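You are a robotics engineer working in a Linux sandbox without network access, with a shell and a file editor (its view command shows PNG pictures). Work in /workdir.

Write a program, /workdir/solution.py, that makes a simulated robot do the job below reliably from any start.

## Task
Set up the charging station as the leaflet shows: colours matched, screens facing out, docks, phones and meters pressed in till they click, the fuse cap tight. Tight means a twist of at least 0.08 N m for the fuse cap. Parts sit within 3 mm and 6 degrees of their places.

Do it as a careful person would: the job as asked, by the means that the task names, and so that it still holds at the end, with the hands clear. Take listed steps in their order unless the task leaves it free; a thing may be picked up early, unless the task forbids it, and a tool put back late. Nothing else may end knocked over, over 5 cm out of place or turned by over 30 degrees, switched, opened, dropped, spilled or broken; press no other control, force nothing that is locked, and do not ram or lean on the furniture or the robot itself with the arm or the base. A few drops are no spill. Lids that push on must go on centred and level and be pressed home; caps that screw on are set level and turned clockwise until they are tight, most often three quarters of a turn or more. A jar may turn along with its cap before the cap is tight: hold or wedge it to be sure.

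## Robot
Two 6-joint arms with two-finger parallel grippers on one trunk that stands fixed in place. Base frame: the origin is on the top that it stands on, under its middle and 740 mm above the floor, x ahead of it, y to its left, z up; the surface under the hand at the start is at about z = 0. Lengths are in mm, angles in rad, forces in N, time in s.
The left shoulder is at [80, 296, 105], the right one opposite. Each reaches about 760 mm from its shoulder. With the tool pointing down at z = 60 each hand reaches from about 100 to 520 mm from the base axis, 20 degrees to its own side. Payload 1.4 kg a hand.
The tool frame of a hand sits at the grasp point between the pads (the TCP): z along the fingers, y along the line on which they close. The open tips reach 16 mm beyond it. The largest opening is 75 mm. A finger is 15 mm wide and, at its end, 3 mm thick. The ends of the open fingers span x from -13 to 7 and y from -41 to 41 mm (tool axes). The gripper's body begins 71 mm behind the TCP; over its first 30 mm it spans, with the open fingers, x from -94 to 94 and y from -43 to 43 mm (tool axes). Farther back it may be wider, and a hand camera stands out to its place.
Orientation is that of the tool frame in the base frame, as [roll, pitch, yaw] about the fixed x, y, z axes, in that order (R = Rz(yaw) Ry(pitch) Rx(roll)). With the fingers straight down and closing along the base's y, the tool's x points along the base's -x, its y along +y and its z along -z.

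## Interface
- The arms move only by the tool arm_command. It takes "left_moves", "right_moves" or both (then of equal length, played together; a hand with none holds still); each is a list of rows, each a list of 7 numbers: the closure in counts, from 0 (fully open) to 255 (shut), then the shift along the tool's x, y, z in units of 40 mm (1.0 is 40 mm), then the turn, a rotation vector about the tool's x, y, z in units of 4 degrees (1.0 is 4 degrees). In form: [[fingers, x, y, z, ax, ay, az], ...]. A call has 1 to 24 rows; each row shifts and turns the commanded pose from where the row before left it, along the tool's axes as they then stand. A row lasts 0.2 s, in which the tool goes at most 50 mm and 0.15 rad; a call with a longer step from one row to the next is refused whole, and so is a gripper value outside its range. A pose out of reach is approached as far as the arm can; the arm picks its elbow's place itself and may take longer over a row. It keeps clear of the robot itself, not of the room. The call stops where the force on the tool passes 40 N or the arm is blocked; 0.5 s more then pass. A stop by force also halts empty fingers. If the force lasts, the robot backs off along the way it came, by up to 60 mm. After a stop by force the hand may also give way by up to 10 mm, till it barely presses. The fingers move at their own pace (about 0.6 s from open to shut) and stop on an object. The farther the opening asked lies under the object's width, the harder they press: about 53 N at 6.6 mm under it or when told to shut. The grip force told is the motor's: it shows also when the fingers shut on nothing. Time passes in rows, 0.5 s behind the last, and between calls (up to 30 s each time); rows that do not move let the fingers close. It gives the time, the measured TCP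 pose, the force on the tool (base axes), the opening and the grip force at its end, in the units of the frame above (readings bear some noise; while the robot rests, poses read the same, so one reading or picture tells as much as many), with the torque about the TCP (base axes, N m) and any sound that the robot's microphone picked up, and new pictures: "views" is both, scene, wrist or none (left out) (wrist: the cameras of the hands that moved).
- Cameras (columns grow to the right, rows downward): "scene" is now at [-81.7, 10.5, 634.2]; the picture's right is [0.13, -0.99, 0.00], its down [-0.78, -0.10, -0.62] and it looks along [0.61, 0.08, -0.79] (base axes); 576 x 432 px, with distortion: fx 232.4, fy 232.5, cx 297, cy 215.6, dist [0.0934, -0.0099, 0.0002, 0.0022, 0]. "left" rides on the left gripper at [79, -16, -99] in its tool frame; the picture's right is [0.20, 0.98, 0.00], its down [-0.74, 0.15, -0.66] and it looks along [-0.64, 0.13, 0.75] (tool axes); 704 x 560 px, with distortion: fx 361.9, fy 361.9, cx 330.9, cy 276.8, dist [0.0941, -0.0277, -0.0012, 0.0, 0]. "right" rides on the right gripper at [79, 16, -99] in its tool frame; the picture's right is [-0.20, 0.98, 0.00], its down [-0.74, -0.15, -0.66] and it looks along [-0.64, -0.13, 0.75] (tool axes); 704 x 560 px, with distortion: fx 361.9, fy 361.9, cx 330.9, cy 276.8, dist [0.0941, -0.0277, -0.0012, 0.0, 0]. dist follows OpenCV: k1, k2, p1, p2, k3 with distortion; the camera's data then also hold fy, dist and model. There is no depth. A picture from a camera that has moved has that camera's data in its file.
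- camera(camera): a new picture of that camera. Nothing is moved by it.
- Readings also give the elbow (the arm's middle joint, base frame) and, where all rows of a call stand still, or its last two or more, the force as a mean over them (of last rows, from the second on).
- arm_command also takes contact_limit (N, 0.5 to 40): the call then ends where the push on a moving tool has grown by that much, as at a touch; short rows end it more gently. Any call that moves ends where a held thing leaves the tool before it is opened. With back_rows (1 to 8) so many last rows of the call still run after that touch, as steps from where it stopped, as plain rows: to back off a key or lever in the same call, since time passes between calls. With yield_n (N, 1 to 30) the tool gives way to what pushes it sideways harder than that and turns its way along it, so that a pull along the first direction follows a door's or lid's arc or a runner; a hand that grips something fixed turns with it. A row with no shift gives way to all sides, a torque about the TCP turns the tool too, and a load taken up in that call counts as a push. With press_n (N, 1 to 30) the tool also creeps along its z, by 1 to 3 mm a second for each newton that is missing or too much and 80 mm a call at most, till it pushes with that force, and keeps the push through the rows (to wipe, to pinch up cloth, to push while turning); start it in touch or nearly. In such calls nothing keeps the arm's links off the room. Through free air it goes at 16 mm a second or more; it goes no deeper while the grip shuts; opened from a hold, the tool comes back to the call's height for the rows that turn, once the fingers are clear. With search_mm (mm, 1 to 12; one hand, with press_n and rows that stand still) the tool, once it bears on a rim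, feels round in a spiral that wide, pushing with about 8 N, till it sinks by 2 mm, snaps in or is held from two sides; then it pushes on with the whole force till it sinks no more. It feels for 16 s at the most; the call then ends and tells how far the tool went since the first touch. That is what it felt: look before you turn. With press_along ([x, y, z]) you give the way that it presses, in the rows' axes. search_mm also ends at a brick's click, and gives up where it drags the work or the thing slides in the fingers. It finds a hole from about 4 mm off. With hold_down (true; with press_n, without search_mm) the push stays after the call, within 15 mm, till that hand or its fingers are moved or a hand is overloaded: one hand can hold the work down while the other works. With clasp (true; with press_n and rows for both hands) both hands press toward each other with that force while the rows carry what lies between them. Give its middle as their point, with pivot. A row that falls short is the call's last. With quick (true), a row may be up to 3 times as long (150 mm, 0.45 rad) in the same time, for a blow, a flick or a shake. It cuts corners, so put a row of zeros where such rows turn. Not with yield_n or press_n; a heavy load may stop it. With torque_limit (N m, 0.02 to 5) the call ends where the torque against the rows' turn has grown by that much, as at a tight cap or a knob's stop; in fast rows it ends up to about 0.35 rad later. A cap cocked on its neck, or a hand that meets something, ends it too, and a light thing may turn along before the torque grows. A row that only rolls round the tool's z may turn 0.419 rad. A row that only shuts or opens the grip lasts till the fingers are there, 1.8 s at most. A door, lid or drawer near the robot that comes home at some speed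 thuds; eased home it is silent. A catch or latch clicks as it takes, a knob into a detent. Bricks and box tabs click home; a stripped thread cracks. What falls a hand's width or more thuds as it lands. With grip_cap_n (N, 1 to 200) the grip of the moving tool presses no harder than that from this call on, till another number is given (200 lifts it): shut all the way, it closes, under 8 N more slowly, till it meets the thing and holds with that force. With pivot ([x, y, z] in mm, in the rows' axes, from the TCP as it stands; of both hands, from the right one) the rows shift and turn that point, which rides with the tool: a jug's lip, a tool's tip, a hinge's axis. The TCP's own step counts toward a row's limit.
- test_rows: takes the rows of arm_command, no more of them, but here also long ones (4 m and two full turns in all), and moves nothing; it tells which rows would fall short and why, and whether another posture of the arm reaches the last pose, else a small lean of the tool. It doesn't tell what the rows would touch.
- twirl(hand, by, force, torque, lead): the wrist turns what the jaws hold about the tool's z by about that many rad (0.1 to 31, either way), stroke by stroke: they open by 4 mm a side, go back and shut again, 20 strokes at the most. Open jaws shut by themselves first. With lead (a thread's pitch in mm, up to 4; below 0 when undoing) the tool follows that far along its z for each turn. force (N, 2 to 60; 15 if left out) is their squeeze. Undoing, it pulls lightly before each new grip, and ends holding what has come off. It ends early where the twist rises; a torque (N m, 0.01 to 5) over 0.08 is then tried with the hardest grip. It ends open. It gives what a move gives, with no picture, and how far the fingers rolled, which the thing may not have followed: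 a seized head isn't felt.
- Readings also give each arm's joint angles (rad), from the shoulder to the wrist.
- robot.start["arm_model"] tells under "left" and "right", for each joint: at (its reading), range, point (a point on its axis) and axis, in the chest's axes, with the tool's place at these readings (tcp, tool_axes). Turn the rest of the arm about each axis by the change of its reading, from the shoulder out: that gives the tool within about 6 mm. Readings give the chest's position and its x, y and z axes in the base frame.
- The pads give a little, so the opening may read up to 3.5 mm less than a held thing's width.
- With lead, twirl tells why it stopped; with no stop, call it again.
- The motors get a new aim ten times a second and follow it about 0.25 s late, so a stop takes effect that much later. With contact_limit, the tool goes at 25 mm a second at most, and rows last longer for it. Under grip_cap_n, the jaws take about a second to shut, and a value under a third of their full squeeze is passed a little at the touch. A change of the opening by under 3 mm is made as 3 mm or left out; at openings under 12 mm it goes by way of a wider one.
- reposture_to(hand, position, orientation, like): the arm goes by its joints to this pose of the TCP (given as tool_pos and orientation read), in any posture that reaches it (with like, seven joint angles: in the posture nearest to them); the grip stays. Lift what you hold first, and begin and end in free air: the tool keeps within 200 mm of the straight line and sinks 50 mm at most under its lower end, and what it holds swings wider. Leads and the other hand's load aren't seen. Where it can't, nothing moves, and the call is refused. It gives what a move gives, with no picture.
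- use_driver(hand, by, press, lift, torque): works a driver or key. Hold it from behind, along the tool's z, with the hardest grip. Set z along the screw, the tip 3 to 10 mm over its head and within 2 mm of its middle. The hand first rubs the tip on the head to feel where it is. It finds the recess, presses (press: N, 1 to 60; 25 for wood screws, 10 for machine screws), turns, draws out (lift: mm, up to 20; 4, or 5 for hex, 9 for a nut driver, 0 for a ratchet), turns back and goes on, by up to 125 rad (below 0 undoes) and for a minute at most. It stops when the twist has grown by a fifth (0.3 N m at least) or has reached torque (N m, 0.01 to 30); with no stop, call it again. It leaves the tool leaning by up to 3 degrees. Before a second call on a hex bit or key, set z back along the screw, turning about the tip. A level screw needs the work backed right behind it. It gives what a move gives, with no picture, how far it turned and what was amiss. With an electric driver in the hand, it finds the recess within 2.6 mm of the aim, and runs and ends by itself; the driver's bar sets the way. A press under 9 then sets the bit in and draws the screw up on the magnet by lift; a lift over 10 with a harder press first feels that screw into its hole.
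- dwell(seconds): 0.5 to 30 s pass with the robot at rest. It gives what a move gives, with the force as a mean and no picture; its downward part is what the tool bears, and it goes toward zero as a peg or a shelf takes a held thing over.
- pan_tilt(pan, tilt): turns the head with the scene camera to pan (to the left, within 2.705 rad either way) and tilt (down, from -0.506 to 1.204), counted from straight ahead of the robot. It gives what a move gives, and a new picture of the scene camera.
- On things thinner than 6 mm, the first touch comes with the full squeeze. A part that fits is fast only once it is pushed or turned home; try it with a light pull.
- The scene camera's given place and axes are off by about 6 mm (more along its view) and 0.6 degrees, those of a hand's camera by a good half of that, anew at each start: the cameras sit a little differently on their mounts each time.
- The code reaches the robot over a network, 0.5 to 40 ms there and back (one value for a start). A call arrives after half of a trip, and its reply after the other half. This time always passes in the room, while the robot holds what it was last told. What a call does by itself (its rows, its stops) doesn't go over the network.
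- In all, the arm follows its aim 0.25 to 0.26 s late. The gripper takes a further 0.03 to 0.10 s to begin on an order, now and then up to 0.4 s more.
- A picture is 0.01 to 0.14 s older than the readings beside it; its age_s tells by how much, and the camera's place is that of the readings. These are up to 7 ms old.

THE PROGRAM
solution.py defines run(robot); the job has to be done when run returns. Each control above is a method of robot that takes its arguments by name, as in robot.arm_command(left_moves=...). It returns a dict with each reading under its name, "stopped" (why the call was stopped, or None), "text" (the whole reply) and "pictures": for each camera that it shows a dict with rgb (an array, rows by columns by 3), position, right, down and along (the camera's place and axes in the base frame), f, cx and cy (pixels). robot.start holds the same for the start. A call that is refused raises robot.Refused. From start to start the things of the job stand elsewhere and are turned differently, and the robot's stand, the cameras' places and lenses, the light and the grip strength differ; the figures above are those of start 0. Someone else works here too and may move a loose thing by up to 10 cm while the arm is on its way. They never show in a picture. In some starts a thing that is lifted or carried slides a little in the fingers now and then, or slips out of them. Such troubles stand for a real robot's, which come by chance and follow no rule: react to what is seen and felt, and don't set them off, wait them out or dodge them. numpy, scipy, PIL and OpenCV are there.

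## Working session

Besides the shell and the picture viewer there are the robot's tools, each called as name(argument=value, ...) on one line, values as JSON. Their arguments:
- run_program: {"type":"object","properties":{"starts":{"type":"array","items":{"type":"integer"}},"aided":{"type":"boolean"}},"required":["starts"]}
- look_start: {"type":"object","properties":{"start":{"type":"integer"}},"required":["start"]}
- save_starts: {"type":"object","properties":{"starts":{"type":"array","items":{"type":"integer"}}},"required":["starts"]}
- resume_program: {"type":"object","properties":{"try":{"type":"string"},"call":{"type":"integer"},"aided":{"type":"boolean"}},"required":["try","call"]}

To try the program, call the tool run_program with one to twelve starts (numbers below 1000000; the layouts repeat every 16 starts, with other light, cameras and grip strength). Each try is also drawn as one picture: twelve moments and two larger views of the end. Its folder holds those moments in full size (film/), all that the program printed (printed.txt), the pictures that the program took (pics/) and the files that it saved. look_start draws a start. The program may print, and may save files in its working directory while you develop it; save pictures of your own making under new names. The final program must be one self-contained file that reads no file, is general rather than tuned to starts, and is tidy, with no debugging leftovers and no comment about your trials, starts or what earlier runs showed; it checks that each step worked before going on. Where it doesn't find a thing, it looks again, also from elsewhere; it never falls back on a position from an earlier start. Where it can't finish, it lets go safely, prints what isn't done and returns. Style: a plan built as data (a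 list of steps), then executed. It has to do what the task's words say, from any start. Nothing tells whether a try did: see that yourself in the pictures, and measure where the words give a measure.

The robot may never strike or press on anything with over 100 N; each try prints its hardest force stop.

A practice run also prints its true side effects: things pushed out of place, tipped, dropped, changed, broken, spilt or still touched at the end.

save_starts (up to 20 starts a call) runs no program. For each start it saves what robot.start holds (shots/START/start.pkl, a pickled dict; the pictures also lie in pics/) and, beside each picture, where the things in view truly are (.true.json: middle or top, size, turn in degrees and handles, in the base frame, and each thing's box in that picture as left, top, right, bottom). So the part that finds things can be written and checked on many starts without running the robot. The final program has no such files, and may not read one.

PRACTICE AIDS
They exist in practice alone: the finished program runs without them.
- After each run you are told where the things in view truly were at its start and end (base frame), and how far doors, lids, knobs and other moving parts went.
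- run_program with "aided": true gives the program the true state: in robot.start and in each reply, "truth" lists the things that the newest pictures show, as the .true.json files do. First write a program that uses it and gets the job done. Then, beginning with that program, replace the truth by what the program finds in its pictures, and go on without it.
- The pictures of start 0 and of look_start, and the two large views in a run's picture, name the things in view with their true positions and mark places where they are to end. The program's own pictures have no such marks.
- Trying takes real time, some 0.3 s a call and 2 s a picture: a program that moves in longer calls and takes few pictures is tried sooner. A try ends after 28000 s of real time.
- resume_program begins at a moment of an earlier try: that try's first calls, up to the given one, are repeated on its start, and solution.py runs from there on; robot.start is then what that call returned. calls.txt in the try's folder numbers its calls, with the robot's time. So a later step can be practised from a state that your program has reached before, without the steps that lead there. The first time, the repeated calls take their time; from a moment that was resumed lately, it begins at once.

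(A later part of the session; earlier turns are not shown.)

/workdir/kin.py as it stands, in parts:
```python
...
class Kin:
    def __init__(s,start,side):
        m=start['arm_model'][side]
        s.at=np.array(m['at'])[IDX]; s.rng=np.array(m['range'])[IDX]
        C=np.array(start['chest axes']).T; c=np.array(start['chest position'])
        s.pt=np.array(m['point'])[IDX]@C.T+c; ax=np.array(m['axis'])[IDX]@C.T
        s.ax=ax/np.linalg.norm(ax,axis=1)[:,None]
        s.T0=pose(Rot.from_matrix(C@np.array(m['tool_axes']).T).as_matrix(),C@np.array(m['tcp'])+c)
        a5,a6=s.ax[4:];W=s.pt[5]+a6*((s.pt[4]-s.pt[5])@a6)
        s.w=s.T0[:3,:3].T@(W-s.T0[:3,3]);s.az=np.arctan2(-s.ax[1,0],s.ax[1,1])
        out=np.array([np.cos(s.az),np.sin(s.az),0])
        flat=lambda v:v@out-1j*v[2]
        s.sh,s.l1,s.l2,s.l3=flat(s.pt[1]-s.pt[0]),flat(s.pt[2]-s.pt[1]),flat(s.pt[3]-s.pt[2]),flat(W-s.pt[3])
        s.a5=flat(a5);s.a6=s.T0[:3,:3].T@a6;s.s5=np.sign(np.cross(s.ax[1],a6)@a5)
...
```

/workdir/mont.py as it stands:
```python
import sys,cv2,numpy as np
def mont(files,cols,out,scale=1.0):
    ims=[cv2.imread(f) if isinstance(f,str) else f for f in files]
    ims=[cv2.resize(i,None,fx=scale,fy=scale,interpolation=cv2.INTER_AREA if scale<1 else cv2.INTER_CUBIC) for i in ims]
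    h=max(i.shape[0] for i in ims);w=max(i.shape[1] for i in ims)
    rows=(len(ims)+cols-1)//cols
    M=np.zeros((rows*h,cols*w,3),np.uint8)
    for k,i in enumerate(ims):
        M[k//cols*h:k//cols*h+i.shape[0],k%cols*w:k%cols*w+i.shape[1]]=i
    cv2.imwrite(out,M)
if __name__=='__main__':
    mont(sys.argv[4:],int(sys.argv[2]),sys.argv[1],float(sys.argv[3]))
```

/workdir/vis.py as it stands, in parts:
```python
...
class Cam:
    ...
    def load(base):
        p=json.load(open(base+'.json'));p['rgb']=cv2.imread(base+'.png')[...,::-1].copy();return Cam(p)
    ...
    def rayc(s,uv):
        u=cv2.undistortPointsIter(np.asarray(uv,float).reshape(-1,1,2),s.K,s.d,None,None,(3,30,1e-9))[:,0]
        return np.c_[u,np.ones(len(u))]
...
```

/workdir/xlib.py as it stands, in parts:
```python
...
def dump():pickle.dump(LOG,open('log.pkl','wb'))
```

View /workdir/v/a.png

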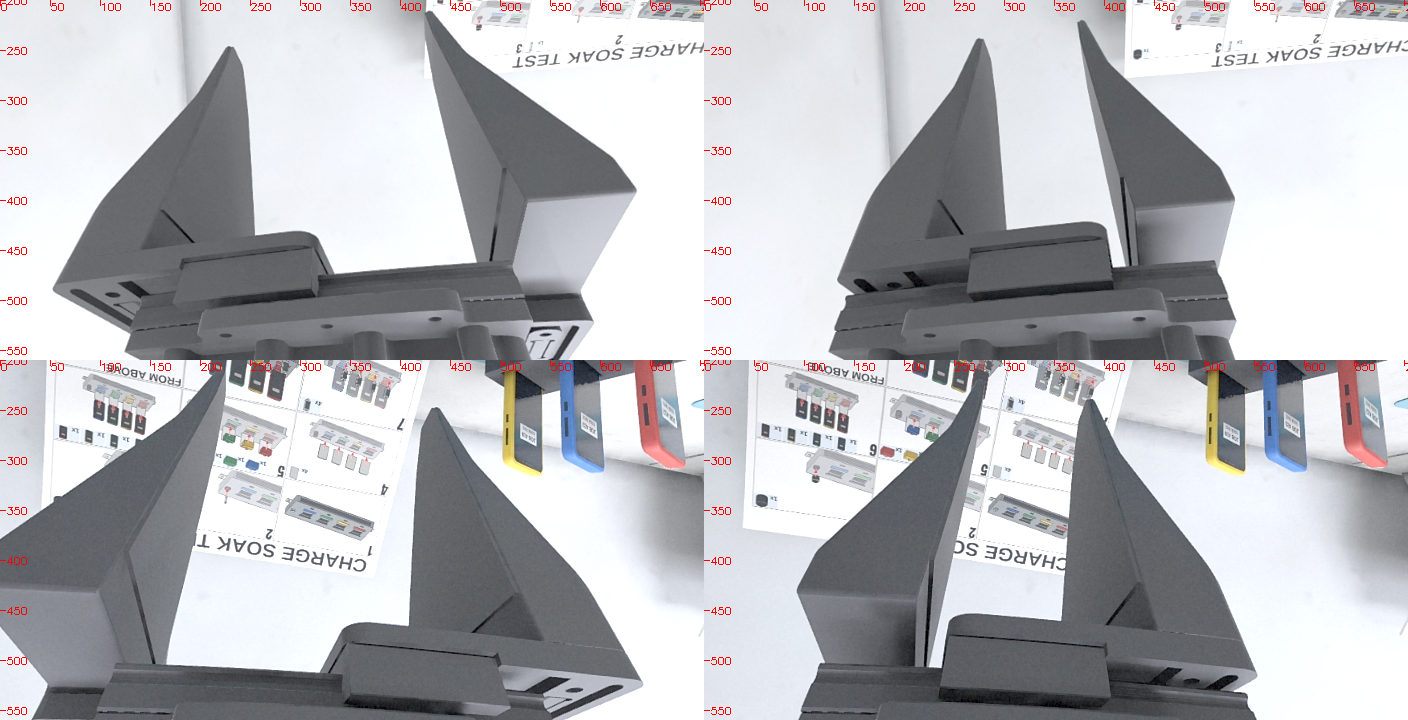

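```bash
cd /workdir; python3 - <<'E'
import pickle,cv2
from vis import *
np.set_printoptions(precision=1,suppress=True,linewidth=200)
for st in (0,5,2):
  L=pickle.load(open(f'runs/004_start{st}/log.pkl','rb'))
  for side in('left','right'):
    a=[]
    for e in L:
        if side in e['rep'].get('pictures',{}):
            c=Cam(e['rep']['pictures'][side]);R=Rot.from_euler('xyz',e['rep'][side+'_orientation']).as_matrix()
            a.append(np.r_[R.T@(c.t-e['rep'][side+'_tool_pos']),1000*Rot.from_matrix(R.T@c.R).as_rotvec()])
    print(st,side,np.mean(a,0),np.std(a,0)*10)
L=pickle.load(open('runs/004_start0/log.pkl','rb'))
g=[e for e in L if e['tag']=='fing']
def tri(side,sg,a,b):
    e=g[5 if side=='right' else 0];c=Cam(e['rep']['pictures'][side]);R=Rot.from_euler('xyz',e['rep'][side+'_orientation']).as_matrix()
    t=R.T@(c.t-e['rep'][side+'_tool_pos']);Rc=R.T@c.R
    r=c.rayc([a,b])@Rc.T;o=[t-[0,sg*37.5,0],t-[0,sg*18.5,0]]
    s=np.linalg.lstsq(np.c_[r[0],-r[1]],o[1]-o[0],rcond=None)[0]
    p=o[0]+s[0]*r[0];k=-o[0][1]/r[0][1]
    return p,np.linalg.norm(p-o[1]-s[1]*r[1]).round(1),'on y=0:',o[0]+k*r[0]
for n,sg,a,b in [('tipA',-1,(230,247),(275,239)),('tipAfar',-1,(240,262),(286,253)),('innerfar',-1,(254,437),(302,428)),('knee',-1,(103,398),(171,390)),('plate',-1,(54,489),(134,480)),('plate2',-1,(310,432),(395,423)),('Ainner',-1,(162,410),(236,400)),('Ainnerbase',-1,(142,449),(221,440)),('blk',-1,(174,504),(264,496)),('tipB',1,(430,212),(376,220)),('kneeB',1,(636,389),(530,398)),('innerknee',1,(526,399),(434,407)),('slot',1,(503,368),(419,377)),('mid',1,(614,358),(517,368)),('base',1,(580,491),(519,485))]:
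    print(n,*tri('right',sg,a,b))
for n,sg,a,b in [('tipB',1,(436,248),(386,239)),('tipBfar',1,(423,263),(375,255)),('plate',1,(642,525),(551,515)),('innerknee',-1,(98,431),(200,437))]:
    print('L',n,*tri('left',sg,a,b))
E
```

```text
0 left [  78.8  -16.   -98.8 -599.4 -488.4 1303.3] [3.8 1.6 2.6 7.6 6.8 3.3]
0 right [  79.2   16.2 -100.2 -514.5 -633.2 1689.3] [2.3 2.  1.4 7.9 8.5 5.4]
5 left [  79.2  -15.8  -99.  -599.2 -487.2 1303.1] [4.5 2.5 3.6 5.3 9.  5.4]
5 right [  78.8   15.8 -100.1 -514.4 -631.7 1689.3] [2.6 2.5 1.8 8.3 8.4 5.1]
2 left [  79.8  -16.5  -99.1 -598.6 -487.3 1303.8] [3.1 3.8 1.9 6.8 8.5 9. ]
2 right [  78.2   16.3  -99.7 -513.9 -631.8 1690.5] [2.3 3.  3.7 8.  7.2 5. ]
tipA [ 0.7 -4.5 19.4] 0.2 on y=0: [ 6.8  0.  10.1]
tipAfar [-2.4 -0.1 12.5] 0.6 on y=0: [-2.3  0.  12.3]
innerfar [-50.8  -3.2 -34.4] 1.2 on y=0: [-43.4  -0.  -38.2]
knee [  3.  -24.1 -46.2] 0.4 on y=0: [ 26.6   0.  -63. ]
plate [  1.2 -25.8 -67. ] 0.1 on y=0: [ 26.5   0.  -77.8]
plate2 [  1.3  32.7 -61.1] 0.1 on y=0: [-120.9    0.     0.4]
Ainner [  4.1  -4.5 -52.8] 0.1 on y=0: [  9.9   0.  -56.5]
Ainnerbase [  2.8  -6.6 -61.3] 0.2 on y=0: [ 11.2   0.  -65.6]
blk [  2.    5.  -72.9] 0.2 on y=0: [ -6.    0.  -70.1]
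tipB [ 5.6 -0.8 12.1] 0.6 on y=0: [ 2.6 -0.  16.7]
kneeB [  2.7  23.6 -58.7] 0.1 on y=0: [ 42.6  -0.  -80.4]
innerknee [  0.1   4.7 -57.5] 0.1 on y=0: [ 14.1   0.  -65.1]
slot [  0.2   2.9 -49.6] 0.1 on y=0: [  9.4  -0.  -55.6]
mid [  2.3  24.  -51.1] 0.2 on y=0: [ 42.7   0.  -77.1]
base [-77.2  33.7 -50.1] 2.5 on y=0: [ 18.1   0.  -80.7]
L tipB [8.7 0.4 9. ] 0.2 on y=0: [ 9.3 -0.   8.1]
L tipBfar [ 0.4 -1.1  9.9] 0.0 on y=0: [-1.3  0.  12.3]
L plate [  6.9  23.6 -73.6] 0.0 on y=0: [ 29.    0.  -81.3]
L innerknee [ -0.1  -8.5 -62.8] 0.1 on y=0: [ 22.1   0.  -72.9]
```

```bash
cd /workdir; python3 - <<'E'
import pickle,cv2
from vis import *
from mont import mont
L=pickle.load(open('runs/004_start0/log.pkl','rb'))
ims=[]
S=[e for e in L if e['tag']=='st']
for k in(1,2,4,8,14,16):
    e=S[k];im=e['rep']['pictures'][e['side']]['rgb'][::-1,::-1,::-1][280:,:].copy();ims.append((255*np.clip(im/200.,0,1)**.7).astype(np.uint8))
mont(ims,2,'v/a.png')
a=cv2.resize(ims[2][20:260,200:520],None,fx=2.2,fy=2.2,interpolation=cv2.INTER_CUBIC);b=cv2.resize(ims[1][0:240,220:540],None,fx=2.2,fy=2.2,interpolation=cv2.INTER_CUBIC)
cv2.imwrite('v/a.png',np.r_[cv2.imread('v/a.png'),np.c_[a.transpose(0,2,1),b.transpose(0,2,1)].transpose(0,2,1)])
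E
```

```text
(no output)
```

View /workdir/v/a.png

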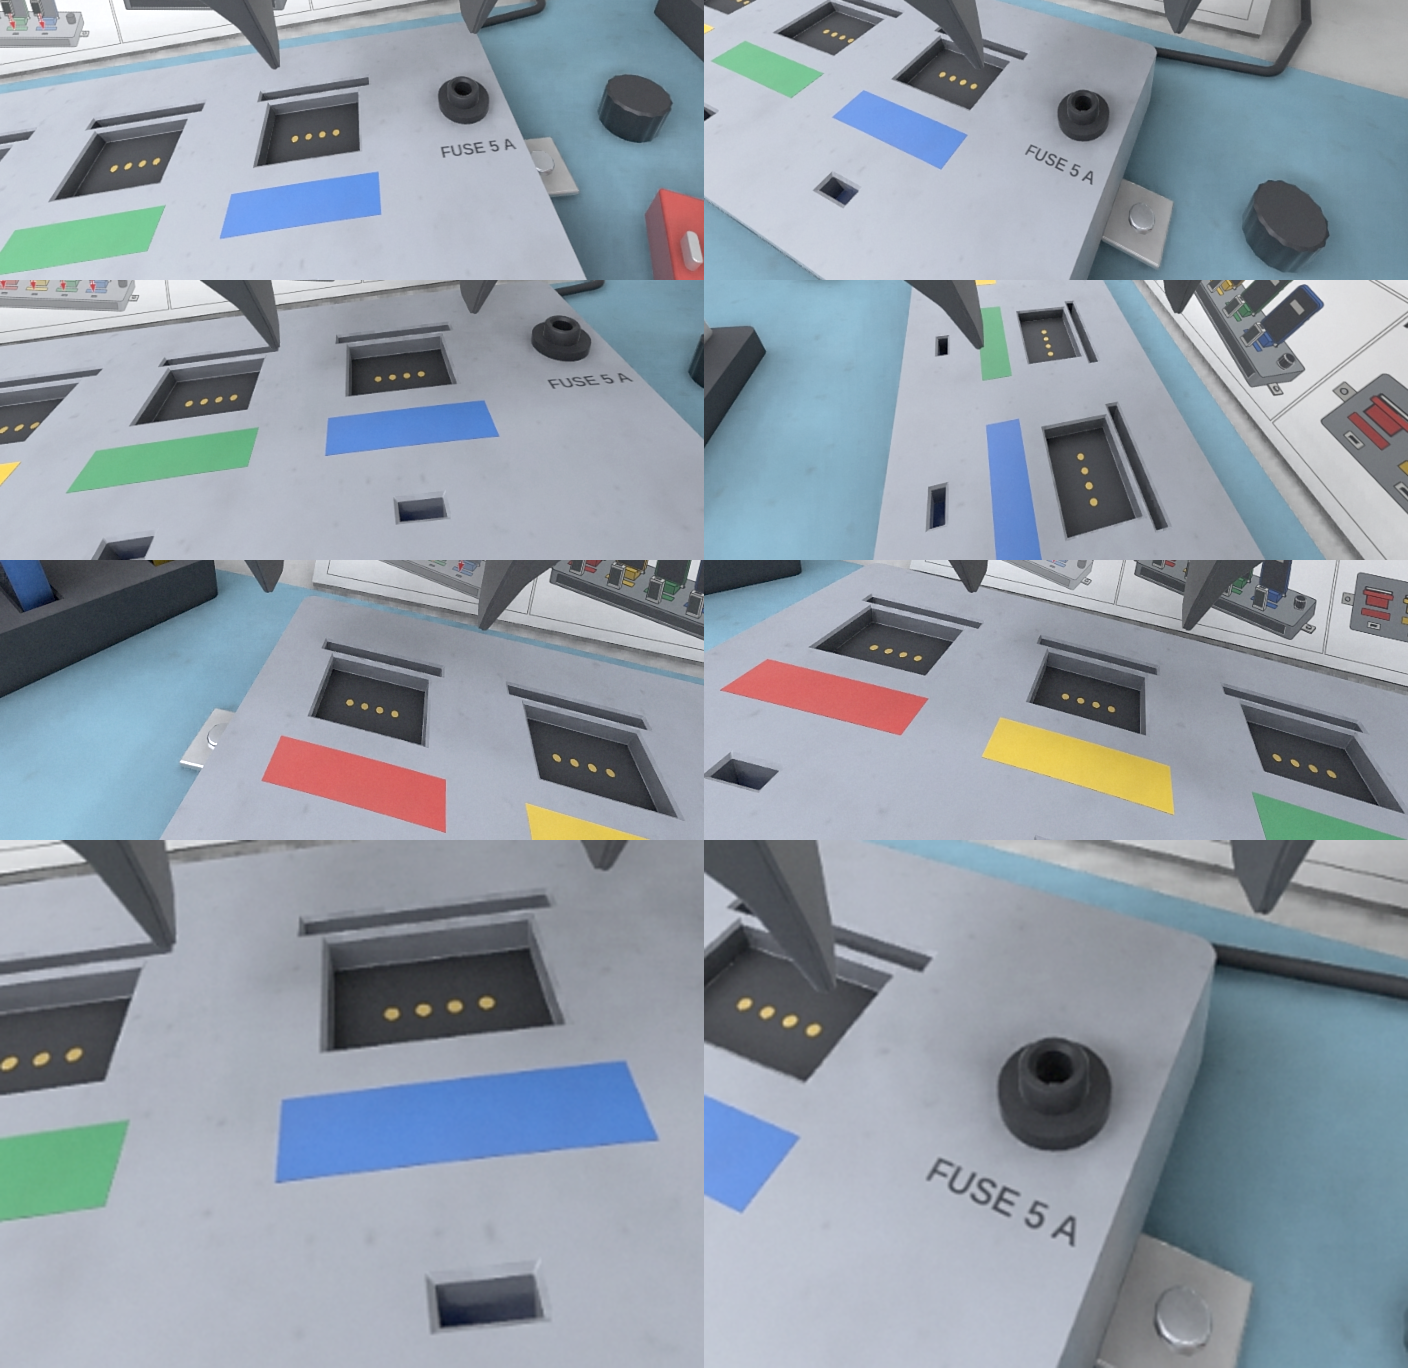

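```bash
cd /workdir; mkdir -p src; cat > src/10_geometry.py <<'E'
# ---------------------------------------------------------------- geometry

X, Y, Z = np.eye(3)
DOWN = np.diag([-1.0, 1.0, -1.0])


def rot(axis, angle):
    """Rotation matrix (or a stack of them) about a unit axis."""
    return Rotation.from_rotvec(np.multiply.outer(angle, np.asarray(axis, float))).as_matrix()


def pose(p=(0, 0, 0), R=None):
    T = np.eye(4)
    T[:3, 3] = p
    if R is not None:
        T[:3, :3] = R
    return T


def flat_pose(x, y, z, yaw=0.0):
    return pose((x, y, z), rot(Z, yaw))


def inv(T):
    return pose(-T[:3, :3].T @ T[:3, 3], T[:3, :3].T)


def apply(T, P):
    return np.asarray(P, float) @ T[:3, :3].T + T[:3, 3]


def shifted(T, by):
    return pose(T[:3, 3] + by, T[:3, :3])


def step(d):
    """The pose that a shift and a rotation vector make."""
    return pose(d[:3], Rotation.from_rotvec(d[3:]).as_matrix())


def gap(A, B):
    """Shift and rotation vector from pose A to pose B, in A's axes."""
    D = inv(A) @ B
    return np.r_[D[:3, 3], Rotation.from_matrix(D[:3, :3]).as_rotvec()]


def between(A, B, share):
    return A @ step(gap(A, B) * share)


def yaw_of(T):
    return np.arctan2(T[1, 0], T[0, 0])


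def lean_of(T):
    return np.arccos(np.clip(T[2, 2], -1, 1))


def wrap(a):
    return (a + np.pi) % (2 * np.pi) - np.pi


def norm(v):
    return np.linalg.norm(v, axis=-1)


def unit(v):
    v = np.asarray(v, float)
    return v / (norm(v)[..., None] + 1e-12)


def skew(v):
    return np.cross(np.eye(3), v)


def carry_over(T):
    """Turns a small motion of a frame into the motion of a pose T that rides on it."""
    R = T[:3, :3].T
    return np.block([[R, -R @ skew(T[:3, 3])], [np.zeros((3, 3)), R]])


def spread(mm, deg):
    """Covariance of a pose from its standard deviations along and about its axes."""
    return np.diag(np.r_[np.broadcast_to(mm, 3), np.radians(np.broadcast_to(deg, 3))] ** 2)


class Solid:
    """A convex body: the hull of some points. Its tone tells how its outline shows in a picture."""

    def __init__(self, points, tone=None):
        hull = ConvexHull(np.asarray(points, float))
        self.points, self.tone = hull.points[hull.vertices], tone
        _, first, face = np.unique(hull.equations.round(4) + 0.0, axis=0, return_index=True, return_inverse=True)
        self.planes, face = hull.equations[first], face.ravel()
        ends, sides = [], []
        for i, (corners, others) in enumerate(zip(hull.simplices, hull.neighbors)):
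            for k, j in enumerate(others):
                if j > i and face[i] != face[j]:
                    ends.append(hull.points[np.delete(corners, k)])
                    sides.append((face[i], face[j]))
        self.ends, self.sides = np.array(ends), np.array(sides)
        self.middle = (self.points.min(0) + self.points.max(0)) / 2
        self.radius = norm(self.points - self.middle).max()

    def hides(self, eye, P, grow=0.0):
        """Which of the points P lie behind or in this body, seen from eye."""
        n, d = self.planes[:, :3], self.planes[:, 3] - grow
        start, rate = n @ eye + d, (P - eye) @ n.T
        t = -start / np.where(abs(rate) < 1e-9, 1e-9, rate)
        enter = np.where(rate < -1e-9, t, 0).max(1)
        leave = np.where(rate >= -1e-9, t, 1).min(1)
        return enter < np.minimum(leave, 1)

    def distance(self, P):
        return (P @ self.planes[:, :3].T + self.planes[:, 3]).max(-1)


def box(x, y, z, tone=None, bevel=0.0):
    """A block between the given bounds; a number stands for plus and minus that much."""
    bounds = [(-b, b) if np.isscalar(b) else b for b in (x, y, z)]
    corners = np.array(list(itertools.product(*bounds)), float)
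    if bevel:
        inward = np.sign(corners.mean(0) - corners) * bevel
        corners = np.concatenate([corners + inward * (1 - axis) for axis in np.eye(3)])
    return Solid(corners, tone)


def rounded(a, b, r, n=3):
    """Outline of a rectangle with half sides a and b and round corners."""
    turns = [(k + i / n) * np.pi / 2 for k in range(4) for i in range(n + 1)]
    signs = np.repeat([(1, 1), (-1, 1), (-1, -1), (1, -1)], n + 1, axis=0)
    return signs * (a - r, b - r) + r * np.c_[np.cos(turns), np.sin(turns)]


def slab(axis, middle, a, b, half, r, bevel=0.0, tone=None):
    """A plate across the given axis, with round corners and bevelled rims."""
    layers = [(bevel, half), (0, half - bevel)]
    P = [np.insert(rounded(a - cut, b - cut, r - cut), axis, sign * h, axis=1)
         for cut, h in layers for sign in (-1, 1)]
    return Solid(np.concatenate(P) + middle, tone)


def drum(radius, z, tone=None, at=(0, 0), sides=20):
    a = np.arange(sides) * 2 * np.pi / sides
    ring = at + radius * 1.005 * np.c_[np.cos(a), np.sin(a)]
    return Solid([(x, y, h) for x, y in ring for h in z], tone)
E
cat > src/20_fit.py <<'E'
# ---------------------------------------------------------------- fitting shapes to pictures

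# A tone is a mix of red, green and blue that rises from outside an edge to inside it.
# The fourth number is 1 where it may as well fall.
TONES = {
    "red": (0.8, -0.5, -0.3, 0), "yellow": (0.4, 0.4, -0.8, 0),
    "green": (-0.3, 0.8, -0.5, 0), "blue": (-0.1, -0.7, 0.8, 0),
    "dark": (-0.33, -0.34, -0.33, 0), "light": (0.5, 0.3, 0.2, 0), "any": (0.6, 0.25, 0.15, 1),
}


class Shape:
    """Convex bodies, and marks: lines on their faces as (end, end, inward, face normal, tone, chamfer)."""

    def __init__(self, solids, marks=()):
        self.solids, self.marks = list(solids), list(marks)

    def __add__(self, other):
        return Shape(self.solids + other.solids, self.marks + other.marks)

    def lines(self, eye):
        """The marks that face the eye and the outlines of the bodies."""
        found = []
        for a, b, inward, normal, tone, chamfer in self.marks:
            sight = unit(eye - (a + b) / 2)
            if sight @ normal > 0.12:
                sunk = chamfer * ((normal - inward) if sight @ (normal + inward) < 0 else 0)
                found.append((a + sunk, b + sunk, inward, tone, -1))
        for i, solid in enumerate(self.solids):
            if solid.tone:
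                facing = solid.planes[:, :3] @ eye + solid.planes[:, 3] > 0
                for a, b in solid.ends[facing[solid.sides[:, 0]] != facing[solid.sides[:, 1]]]:
                    found.append((a, b, solid.middle - a, solid.tone, i))
        return found


def frame_marks(middle, u, v, tone, chamfer=0.0):
    """The four sides of a rectangle with half sides u and v on a face with normal u x v."""
    middle, u, v = (np.array(w, float) for w in (middle, u, v))
    normal = unit(np.cross(u, v))
    middle = middle - chamfer * normal
    return [(middle + s * p - q, middle + s * p + q, -s * unit(p), normal, tone, chamfer)
            for p, q in ((u, v), (v, u)) for s in (-1, 1)]


class View:
    """A picture with its lens. T is the camera's pose and cov its doubt."""

    def __init__(self, picture, gains=None):
        self.focus = np.array([picture["f"], picture.get("fy", picture["f"])], float)
        self.centre = np.array([picture["cx"], picture["cy"]], float)
        self.dist = np.array(picture.get("dist", np.zeros(5)), float)
        axes = np.array([picture["right"], picture["down"], picture["along"]], float).T
        self.T = self.read = pose(picture["position"], Rotation.from_matrix(axes).as_matrix())
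        self.cov = np.zeros((6, 6))
        self.blinds = []
        rgb = np.asarray(picture["rgb"], np.float32)[..., :3]
        self.size = np.array(rgb.shape[1::-1])
        self.gains = self.balance(rgb) if gains is None else gains
        rgb = cv2.GaussianBlur(rgb, (0, 0), 0.6) * self.gains.astype(np.float32)
        self.image = rgb / np.float32(np.percentile(rgb[::6, ::6].mean(2), 85))

    @staticmethod
    def balance(rgb):
        """Gains that make the commonest bright, nearly grey colour grey."""
        px = cv2.blur(rgb, (5, 5))[::6, ::6].reshape(-1, 3) + 1
        px = np.log(px[px.mean(1) > np.percentile(px.mean(1), 45)])
        tint = px - px.mean(1, keepdims=True)
        cast = np.median(tint, 0)
        for width in (0.2, 0.1, 0.06):
            weight = np.exp(-(norm(tint - cast) / width) ** 2) + 1e-9
            cast = weight @ tint / weight.sum()
        return np.exp(-cast)

    def lens(self, Q):
        """Pixels of points given in the camera's frame."""
        depth = np.maximum(Q[..., 2], 1e-3)
        x, y = np.clip(Q[..., 0] / depth, -1.5, 1.5), np.clip(Q[..., 1] / depth, -1.5, 1.5)
        k1, k2, p1, p2, k3 = self.dist
        r2 = x * x + y * y
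        far = np.minimum(r2, 2.6)
        g = 1 + far * (k1 + far * (k2 + far * k3))
        bent = np.stack([x * g + 2 * p1 * x * y + p2 * (r2 + 2 * x * x),
                         y * g + p1 * (r2 + 2 * y * y) + 2 * p2 * x * y], -1)
        return bent * self.focus + self.centre

    def project(self, P):
        return self.lens(apply(inv(self.T), P))

    def rays(self, uv):
        uv = np.atleast_2d(np.asarray(uv, float))
        Q = np.c_[(uv - self.centre) / self.focus, np.ones(len(uv))]
        for _ in range(10):
            Q[:, :2] += 0.85 * (uv - self.lens(Q)) / self.focus
        return Q @ self.T[:3, :3].T

    def on_level(self, uv, z):
        ray = self.rays(uv)
        return self.T[:3, 3] + ray * ((z - self.T[2, 3]) / np.minimum(ray[:, 2], -1e-3))[:, None]

    def holds(self, uv, rim=3):
        return ((uv > rim) & (uv < self.size - 1 - rim)).all(-1)

    def sample(self, uv, image=None):
        uv = np.asarray(uv, np.float32)
        image = self.image if image is None else image
        return cv2.remap(image, uv[..., 0], uv[..., 1], cv2.INTER_LINEAR, borderMode=cv2.BORDER_REPLICATE)

    def hidden(self, P, others=()):
        """Which points the hand's own body or other things, as (shape, pose, margin), hide."""
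        eye, out = self.T[:3, 3], np.zeros(len(P), bool)
        sight = unit(P - eye)
        for shape, T, grow in [*self.blinds, *others]:
            back = inv(T)
            local_eye, local = apply(back, eye), apply(back, P)
            for solid in shape.solids:
                offset = apply(T, solid.middle) - eye
                near = ~out & (norm(np.cross(sight, offset)) < solid.radius + 2 * grow)
                if near.any():
                    out[near] = solid.hides(local_eye, local[near], grow)
        return out


class Edges:
    """Points on the lines of a shape that a view should show, and how they move with the shape's pose."""

    def __init__(self, view, shape, T, others, spacing):
        self.view, self.count = view, 0
        to_camera = inv(view.T) @ T
        eye = inv(to_camera)[:3, 3]
        lines = shape.lines(eye)
        if not lines:
            return
        a, b, inward = (np.array([line[k] for line in lines]) for k in range(3))
        pixel = norm((a + b) / 2 - eye) / view.focus[0]
        length = norm(np.cross(b - a, unit(a - eye))) / pixel
        is_mark = np.array([line[4] < 0 for line in lines])
        counts = np.clip(np.round(length / spacing), length > 1.2, 60).astype(int)
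        line = np.repeat(np.arange(len(lines)), counts)
        share = np.concatenate([(np.arange(n) + 0.5) / max(n, 1) for n in counts])
        trim = np.where(is_mark, np.minimum(1.5 / (length + 1e-6), 0.3), 0)[line]
        P = a[line] + (b - a)[line] * (trim + share * (1 - 2 * trim))[:, None]
        out = unit(np.cross((b - a)[line], P - eye))
        out *= -np.sign((out * inward[line]).sum(1))[:, None] * pixel[line, None]
        Q = apply(to_camera, P)
        keep = (Q[:, 2] > 20) & view.holds(view.lens(Q))
        self.total = len(P)
        owner = np.array([item[4] for item in lines])[line]
        tone = np.array([item[3] for item in lines])[line]
        for i, solid in enumerate(shape.solids):
            keep &= (owner == i) | ~solid.hides(eye, P + unit(eye - P) * np.where(owner < 0, 2.5, 0.3)[:, None])
            if solid.tone:
                keep &= (owner == i) | (owner < 0) | (tone != solid.tone) | ~solid.hides(eye, eye + 3 * (P + 1.5 * out - eye))
        keep[keep] = ~view.hidden(apply(T, P[keep]), others)
        self.count = int(keep.sum())
        if not self.count:
            return
        P, Q, out, self.line, self.tone = P[keep], Q[keep], out[keep], line[keep], tone[keep]
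        self.P, self.uv = P, view.lens(Q)
        R = to_camera[:3, :3]
        along = unit(view.lens(Q + 0.1 * unit(b - a)[self.line] @ R.T) - self.uv)
        self.normal = along[:, ::-1] * (1, -1)
        self.normal *= np.sign(((view.lens(Q + out @ R.T) - self.uv) * self.normal).sum(1))[:, None]
        slope = np.stack([((view.lens(Q + 0.01 * R[:, k]) - self.uv) * self.normal).sum(1) for k in range(3)], 1) * 100
        self.J = np.c_[slope, np.cross(P, slope)]
        self.weight = 1 / np.sqrt(np.bincount(self.line)[self.line] * 0.25 + 1)

    def strength(self, reach):
        """How much of the expected edge there is at each whole pixel from -reach to reach outward."""
        s = np.arange(-reach - 1, reach + 2)[None, :, None]
        line = self.uv[:, None] + s * self.normal[:, None]
        along = (self.normal[:, ::-1] * (1, -1))[:, None]
        colours = sum(self.view.sample(line + k * along) for k in (-1, 0, 1)) / 3
        mix = np.array([TONES[t] for t in self.tone])
        level = np.einsum("nsc,nc->ns", colours, mix[:, :3])
        drop = (level[:, :-2] - level[:, 2:]) / np.sqrt(np.maximum(colours[:, 1:-1].mean(2), 0.03) + 0.1)
        drop = np.where(mix[:, 3:] > 0, abs(drop), drop)
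        return np.maximum(drop, 0) * self.view.holds(line[:, 1:-1], 0)

    def nearest(self, reach):
        """Offset and trust of the best edge within reach of each point."""
        S = self.strength(reach + 1)
        s = np.arange(-reach, reach + 1)
        peak = (S[:, 1:-1] >= S[:, :-2]) & (S[:, 1:-1] >= S[:, 2:])
        k = (S[:, 1:-1] * peak / (1 + (s / (0.6 * reach)) ** 2)).argmax(1)
        i = np.arange(len(S))
        before, top, after = S[i, k], S[i, k + 1], S[i, k + 2]
        offset = s[k] + np.clip(0.5 * (before - after) / np.minimum(before - 2 * top + after, -1e-6), -0.6, 0.6)
        return offset, peak[i, k] * top ** 2 / (top ** 2 + 0.05 ** 2)


class Fit:
    """The pose of a shape that suits a view best. support is the share of its edges that were found."""

    def __init__(self, view, shape, T, cov, others=(), search=True):
        self.view, self.shape, self.others = view, shape, others
        self.guess, self.prior = T, np.linalg.inv(cov + 1e-10 * np.eye(6))
        self.T, self.cov, self.info = T, cov, np.zeros((6, 6))
        self.count, self.support, self.seen = 0, 0.0, 0.0
        if search:
            self.search(cov)
            self.search(cov * 0.15)
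        for reach, width in ((4, 1.5), (2, 0.7), (2, 0.45)):
            self.refine(reach, width)

    def search(self, cov):
        """Tries many poses within the doubt and closes in on those that lie on the most edges."""
        edges = Edges(self.view, self.shape, self.T, self.others, 4.0)
        if edges.count < 6:
            return
        root = np.linalg.cholesky(cov + 1e-10 * np.eye(6))
        J = (edges.J @ root).astype(np.float32)
        sway = np.percentile(norm(J), 90)
        reach = int(np.clip(3 * sway + 2, 4, 70))
        S = edges.strength(reach)
        S = (S ** 2 / (S ** 2 + 0.08 ** 2) * edges.weight[:, None] ** 0.5).astype(np.float32)
        start = np.linalg.solve(root, gap(self.guess, self.T))
        rows = (np.arange(edges.count) * (2 * reach + 1))[None]
        chance = np.random.default_rng(0)
        tries = chance.standard_normal((1500, 6)) * chance.uniform(0.3, 1.4, (1500, 1))
        tries[0] = 0
        prior = root.T @ self.prior @ root
        for blur in np.geomspace(max(sway / 3, 0.8), 0.6, 5):
            soft = np.maximum(cv2.GaussianBlur(S, (2 * int(2.5 * blur) + 1, 1), blur) * (1 + blur / 2) ** 0.7, 0.7 * S)
            soft[:, [0, -1]] = 0
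            at = np.clip(np.rint(tries.astype(np.float32) @ J.T) + reach, 0, 2 * reach).astype(int)
            far = ((tries + start) @ prior * (tries + start)).sum(1)
            score = soft.ravel()[rows + at].mean(1) - 0.002 * far
            best = tries[np.argsort(-score)[:20]]
            shape = np.linalg.cholesky(np.linalg.inv(J.T @ J / (edges.count * (0.5 * blur) ** 2) + 4 * np.eye(6)))
            tries = np.r_[best, best[chance.integers(0, 20, 500)] + chance.standard_normal((500, 6)) @ shape.T]
        self.T = self.T @ step(root @ best[0])

    def refine(self, reach, width):
        edges = self.edges = Edges(self.view, self.shape, self.T, self.others, 2.5)
        self.count = edges.count
        if edges.count < 6:
            self.support = 0.0
            return
        offset, trust = edges.nearest(reach)
        drift, d = gap(self.guess, self.T), np.zeros(6)
        for _ in range(5):
            miss = offset - edges.J @ d
            w = trust * edges.weight ** 2 / (1 + (miss / width) ** 2) ** 2 / 0.3 ** 2
            self.info = edges.J.T @ (w[:, None] * edges.J)
            self.cov = np.linalg.inv(self.info + self.prior)
            d = self.cov @ (edges.J.T @ (w * offset) - self.prior @ drift)
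        self.T = self.T @ step(d)
        self.found = (abs(offset - edges.J @ d) < 1.0) & (trust > 0.3)
        self.support, self.seen = self.found.mean(), edges.count / edges.total
E
cat > src/00_head.py <<'E'
import itertools

import cv2
import numpy as np
from scipy.spatial import ConvexHull
from scipy.spatial.transform import Rotation

E
cat > dev.py <<'E'
import pickle,glob,time,sys,os
for _f in sorted(glob.glob('/workdir/src/*.py')): exec(compile(open(_f).read(),_f,'exec'))
np.set_printoptions(precision=2,suppress=True,linewidth=200)
def show(view,fits=(),crop=None,scale=1,flip=True,pts=(),pad=30,size=None):
    im=(255*np.clip(view.image/1.25,0,1)**.7).astype(np.uint8)[...,::-1]
    if crop is True:
        uv=np.concatenate([f.edges.uv for f in fits if f.count>=6]+[p for p in pts]);lo=np.maximum(uv.min(0)-pad,0).astype(int);hi=np.minimum(uv.max(0)+pad,view.size).astype(int);crop=(*lo,*hi)
    x0,y0,x1,y1=crop or (0,0,*view.size)
    if size:scale=min(size[0]/(x1-x0),size[1]/(y1-y0))
    im=cv2.resize(np.ascontiguousarray(im[y0:y1,x0:x1]),None,fx=scale,fy=scale,interpolation=cv2.INTER_CUBIC)
    def dots(uv,col):
        for u in np.rint((uv-(x0,y0)+.5)*scale-.5).astype(int):
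            if 0<=u[0]<im.shape[1] and 0<=u[1]<im.shape[0]:im[u[1]:u[1]+1+(scale>2.5),u[0]:u[0]+1+(scale>2.5)]=col
    for f in fits:
        if f.count>=6:dots(f.edges.uv[f.found],(0,255,0));dots(f.edges.uv[~f.found],(255,0,255))
    for p in pts:dots(p,(0,255,255))
    return np.ascontiguousarray(im[::-1,::-1]) if flip else im
from mont import mont
E
cat > ba1.py <<'E'
from dev import *
COL=['red','yellow','green','blue']
P=dict(lw=27,lh=7,px=31.5,pw=20.3,ph=14.3,sx=51,sw=25.3,sh=2.3,ux=-25.7,uw=6.2,uh=2.4,c=1.,oy=0,x0=-43,x1=83,y0=-197,y1=161,hx=31,hy=-179,fr=9.5,fh=4,nr=6,nh=12,lz=0.)
def station(P):
    m=[]
    for k in range(4):
        y=117-78*k
        m+=frame_marks((0,y,0),(P['lh'],0,0),(0,P['lw'],0),COL[k]);y+=P['oy']
        for a in'psu':m+=frame_marks((P[a+'x'],y,-P['lz']),(P[a+'h'],0,0),(0,P[a+'w'],0),'dark',P['c'])
    at=(P['hx'],P['hy'])
    return Shape([drum(P['fr'],(0,P['fh']),'dark',at),drum(P['nr'],(P['fh'],P['nh']),'dark',at)],m)
def hand(side,gapw):
    s=[]
    for sg in(-1,1):
        s.append(Solid([(x,sg*(y+gapw/2),z) for x,y,z in[(3,0,16),(-5,0,16),(3,3,16),(-5,3,16),(3,25,-48),(3,26,-72),(3,0,-72),(-52,0,-34),(-85,0,-72),(-85,26,-72),(-60,25,-50)]]))
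    s.append(box((-94,4),50,(-105,-60)))
    return Shape(s)
def getviews():
    out=[]
    for st,S in((0,(413,58)),(5,(413,35)),(2,(372,95))):
        L=pickle.load(open(f'runs/004_start{st}/log.pkl','rb'))
        for i,e in enumerate(L):
            if e['tag']=='st':
                side=e['side'];v=View(e['rep']['pictures'][side]);T=pose(e['rep'][side+'_tool_pos'],Rotation.from_euler('xyz',e['rep'][side+'_orientation']).as_matrix())
                v.blinds=[(hand(side,75),T,4)];v.tool=T;v.st=st;v.side=side;v.i=i;v.S=pose((*S,32));v.rep=e['rep'];out.append(v)
    return out
if __name__=='__main__':
    V=getviews();sh=station(P);lab=Shape([],[m for m in sh.marks if m[4]!='dark']);res=[];last={}
    for v in V:
        t=time.time();best=None
        G=[v.S]+([v.T@last[v.st,v.side]@inv(v.T)@v.S] if (v.st,v.side) in last else [])
        for g in G:
          for sc in(1,.4):
            A=carry_over(inv(v.T)@g);cov=(A@spread(6,4)@A.T+spread(4,.3))*sc**2
            f=Fit(v,lab,g,cov);f=Fit(v,lab,f.T,cov*.5);f=Fit(v,sh,f.T,cov*.1)
            if best is None or f.support*f.count**.3>best.support*best.count**.3:best=f
        f=best
        if f.support>.7:last[v.st,v.side]=inv(v.T)@f.T@inv(v.S)@v.T
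        print(v.st,v.side[0],v.i,f.count,'%.2f'%f.support,'%.2fs'%(time.time()-t),end=' | ');res.append(f)
    pickle.dump([(f.T,f.support) for f in res],open('ba1.pkl','wb'))
    mont([show(f.view,[f],(0,0,704,300)) for f in [res[k] for k in(1,2,4,8,14,20)]],2,'v/a.png')
E
python3 ba1.py
```

```text
0 r 5 676 0.92 0.14s | 0 r 6 642 0.90 0.28s | 0 r 7 509 0.83 0.25s | 0 r 8 696 0.81 0.23s | 0 r 9 825 0.89 0.33s | 0 r 10 813 0.92 0.33s | 0 r 11 522 1.00 0.20s | 0 r 12 555 0.94 0.26s | 0 r 13 740 0.96 0.29s | 0 r 14 454 0.78 0.13s | 0 r 15 382 0.89 0.20s | 0 r 16 599 0.99 0.27s | 0 r 17 720 0.96 0.29s | 0 l 58 537 0.98 0.13s | 0 l 59 571 0.91 0.27s | 0 l 60 653 0.87 0.26s | 0 l 61 922 0.97 0.38s | 0 l 62 686 0.97 0.33s | 0 l 63 373 0.96 0.18s | 0 l 64 439 0.93 0.22s | 0 l 65 558 0.96 0.24s | 0 l 66 296 0.96 0.15s | 0 l 67 625 0.97 0.31s | 0 l 68 716 0.97 0.30s | 5 r 5 424 0.83 0.11s | 5 r 6 413 0.75 0.21s | 5 r 7 431 0.75 0.22s | 5 r 8 488 0.81 0.21s | 5 r 9 663 0.92 0.28s | 5 r 10 749 0.88 0.31s | 5 r 11 348 0.97 0.18s | 5 r 12 578 0.93 0.25s | 5 r 13 607 0.92 0.24s | 5 r 14 392 0.92 0.15s | 5 r 15 418 0.18 0.18s | 5 r 16 566 0.94 0.26s | 5 r 17 722 0.96 0.28s | 5 l 58 630 0.98 0.14s | 5 l 59 666 0.96 0.30s | 5 l 60 720 0.95 0.29s | 5 l 61 992 0.94 0.39s | 5 l 62 699 0.92 0.30s | 5 l 63 441 0.95 0.21s | 5 l 64 505 0.90 0.24s | 5 l 65 603 0.95 0.25s | 5 l 66 373 0.75 0.14s | 5 l 67 583 0.98 0.27s | 5 l 68 748 0.96 0.28s | 2 r 5 359 0.29 0.06s | 2 r 6 157 0.46 0.06s | 2 r 7 456 0.21 0.10s | 2 r 8 375 0.26 0.06s | 2 r 9 390 0.62 0.11s | 2 r 10 618 0.84 0.14s | 2 r 11 130 0.29 0.09s | 2 r 12 148 0.99 0.12s | 2 r 13 406 0.94 0.23s | 2 r 14 0 0.00 0.07s | 2 r 15 91 0.81 0.11s | 2 r 16 820 0.95 0.30s | 2 r 17 505 0.97 0.21s | 2 l 58 325 0.23 0.09s | 2 l 59 246 0.83 0.07s | 2 l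 60 185 1.00 0.13s | 2 l 61 541 0.98 0.23s | 2 l 62 621 0.86 0.28s | 2 l 63 10 0.60 0.10s | 2 l 64 113 1.00 0.12s | 2 l 65 382 0.93 0.23s | 2 l 66 0 0.00 0.07s | 2 l 67 801 0.98 0.31s | 2 l 68 713 0.96 0.30s | 
```

View /workdir/v/a.png

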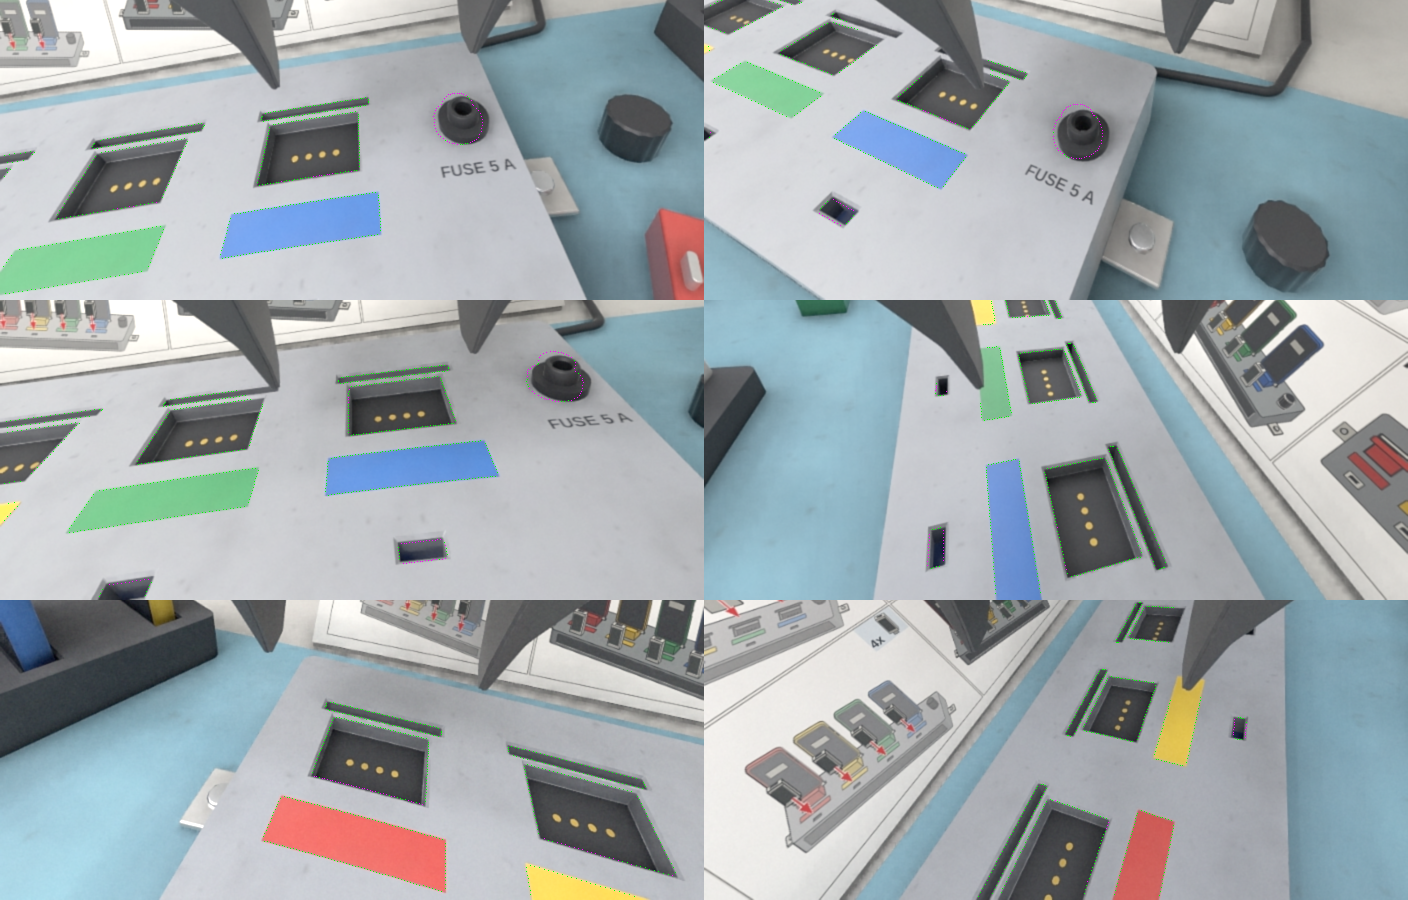

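```bash
cd /workdir; cat >> dev.py <<'E'
from scipy.spatial import cKDTree
def tune(build,P,keys,fits,rounds=4,reach=(4,3,2,2,2,2,2,2),covs=None,pri=3.):
    """refine model parameters P[keys] over fits (each keeps its own pose and prior)"""
    for it in range(rounds):
        sh=build(P);alt=[build({**P,k:P[k]+.05}) for k in keys]
        H=np.eye(len(keys))/pri**2;g=np.zeros(len(keys));rs=[]
        for f in fits:
            f.shape=sh;f.refine(reach[it],reach[it]/3);e=Edges(f.view,sh,f.T,f.others,2.5)
            if e.count<10:continue
            off,tr=e.nearest(reach[it]);w=tr*e.weight**2/(1+(off/(reach[it]/3))**2)**2/.09;D=[]
            for s2 in alt:
                e2=Edges(f.view,s2,f.T,f.others,2.5);dd,ii=cKDTree(np.c_[e2.uv,30*e2.normal]).query(np.c_[e.uv,30*e.normal])
                D.append(np.where(dd<2.5,((e2.uv[ii]-e.uv)*e.normal).sum(1),0)/.05)
            D=np.clip(np.array(D).T,-8,8);C=np.linalg.inv(e.J.T@(w[:,None]*e.J)+f.prior);B=D.T@(w[:,None]*e.J)
            H+=D.T@(w[:,None]*D)-B@C@B.T;g+=D.T@(w*off)-B@C@(e.J.T@(w*off)-f.prior@gap(f.guess,f.T));rs.append(off[tr>.3])
        d=np.linalg.solve(H,g)
        for k,x in zip(keys,d):P[k]=float(P[k]+x)
    sd=np.sqrt(np.diag(np.linalg.inv(H)))
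    print('med|res| %.3f'%np.median(abs(np.concatenate(rs))),'support %.2f'%np.mean([f.support for f in fits]),' '.join(f'{k}={P[k]:.2f}({s:.2f})' for k,s in zip(keys,sd)))
    return P
E
cat > ba2.py <<'E'
from ba1 import *
def station(P):
    m=[]
    for k in range(4):
        y=117-78*k
        m+=frame_marks((0,y,0),(P['lh'],0,0),(0,P['lw'],0),COL[k]);y+=P['oy']
        for a in'psu':m+=frame_marks((P[a+'x'],y,-P['lz']),(P[a+'h'],0,0),(0,P[a+'w'],0),'dark',P[a+'c'])
    at=(P['hx'],P['hy'])
    return Shape([drum(P['fr'],(0,P['fh']),'dark',at),drum(P['nr'],(P['fh'],P['nh']),'dark',at)],m)
P.update(pc=1.,sc=1.,uc=1.,hy=-180,hx=30.5,nh=11)
V=getviews();R=pickle.load(open('ba1.pkl','rb'));sh=station(P)
F=[Fit(v,sh,T,spread(10,5),search=False) for v,(T,s) in zip(V,R) if s>.7];F=[f for f in F if f.count>350]
keys='lw lh px pw ph pc sx sw sh sc ux uw uh uc oy lz hx hy fr fh nr nh'.split()
tune(station,P,keys,F,6)
for st in(0,5,2):tune(station,dict(P),keys[:16],[f for f in F if f.view.st==st],2,(2,2))
pickle.dump([(f.view.st,f.view.side,f.view.i,f.T,f.cov,f.view.read,f.view.tool,f.view.rep[f.view.side+'_joint angles']) for f in F if f.support>.8],open('ba2.pkl','wb'))
mont([show(f.view,[f],(100,30,450,230),2) for f in [F[k] for k in(1,2,4,8)]],2,'v/a.png')
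E
time python3 ba2.py
```

```text
med|res| 0.103 support 0.99 lw=26.98(0.01) lh=7.02(0.01) px=30.98(0.01) pw=20.15(0.01) ph=14.21(0.01) pc=1.50(0.06) sx=50.62(0.02) sw=25.31(0.01) sh=2.22(0.01) sc=1.43(0.06) ux=-24.99(0.01) uw=6.12(0.01) uh=2.36(0.01) uc=1.89(0.07) oy=0.03(0.01) lz=-0.55(0.06) hx=31.02(0.02) hy=-181.03(0.02) fr=9.83(0.01) fh=4.02(0.04) nr=5.82(0.03) nh=9.42(0.04)
med|res| 0.082 support 0.99 lw=27.00(0.01) lh=7.03(0.01) px=30.98(0.02) pw=20.18(0.01) ph=14.24(0.01) pc=1.42(0.07) sx=50.63(0.03) sw=25.34(0.01) sh=2.27(0.01) sc=1.38(0.08) ux=-24.99(0.02) uw=6.15(0.01) uh=2.38(0.01) uc=1.74(0.08) oy=0.02(0.01) lz=-0.43(0.07)
med|res| 0.104 support 1.00 lw=26.97(0.01) lh=7.02(0.01) px=30.96(0.02) pw=20.10(0.01) ph=14.18(0.01) pc=1.69(0.09) sx=50.61(0.03) sw=25.27(0.01) sh=2.16(0.01) sc=1.59(0.10) ux=-24.99(0.02) uw=6.10(0.02) uh=2.33(0.01) uc=2.16(0.11) oy=0.04(0.01) lz=-0.79(0.10)
med|res| 0.109 support 0.99 lw=26.99(0.02) lh=7.02(0.01) px=30.99(0.03) pw=20.18(0.01) ph=14.22(0.02) pc=2.22(0.45) sx=50.60(0.04) sw=25.33(0.02) sh=2.25(0.01) sc=2.14(0.45) ux=-25.00(0.03) uw=6.12(0.03) uh=2.36(0.02) uc=2.66(0.45) oy=0.04(0.02) lz=-1.26(0.44)
real	0m42.612s
user	0m41.255s
sys	0m0.416s
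```

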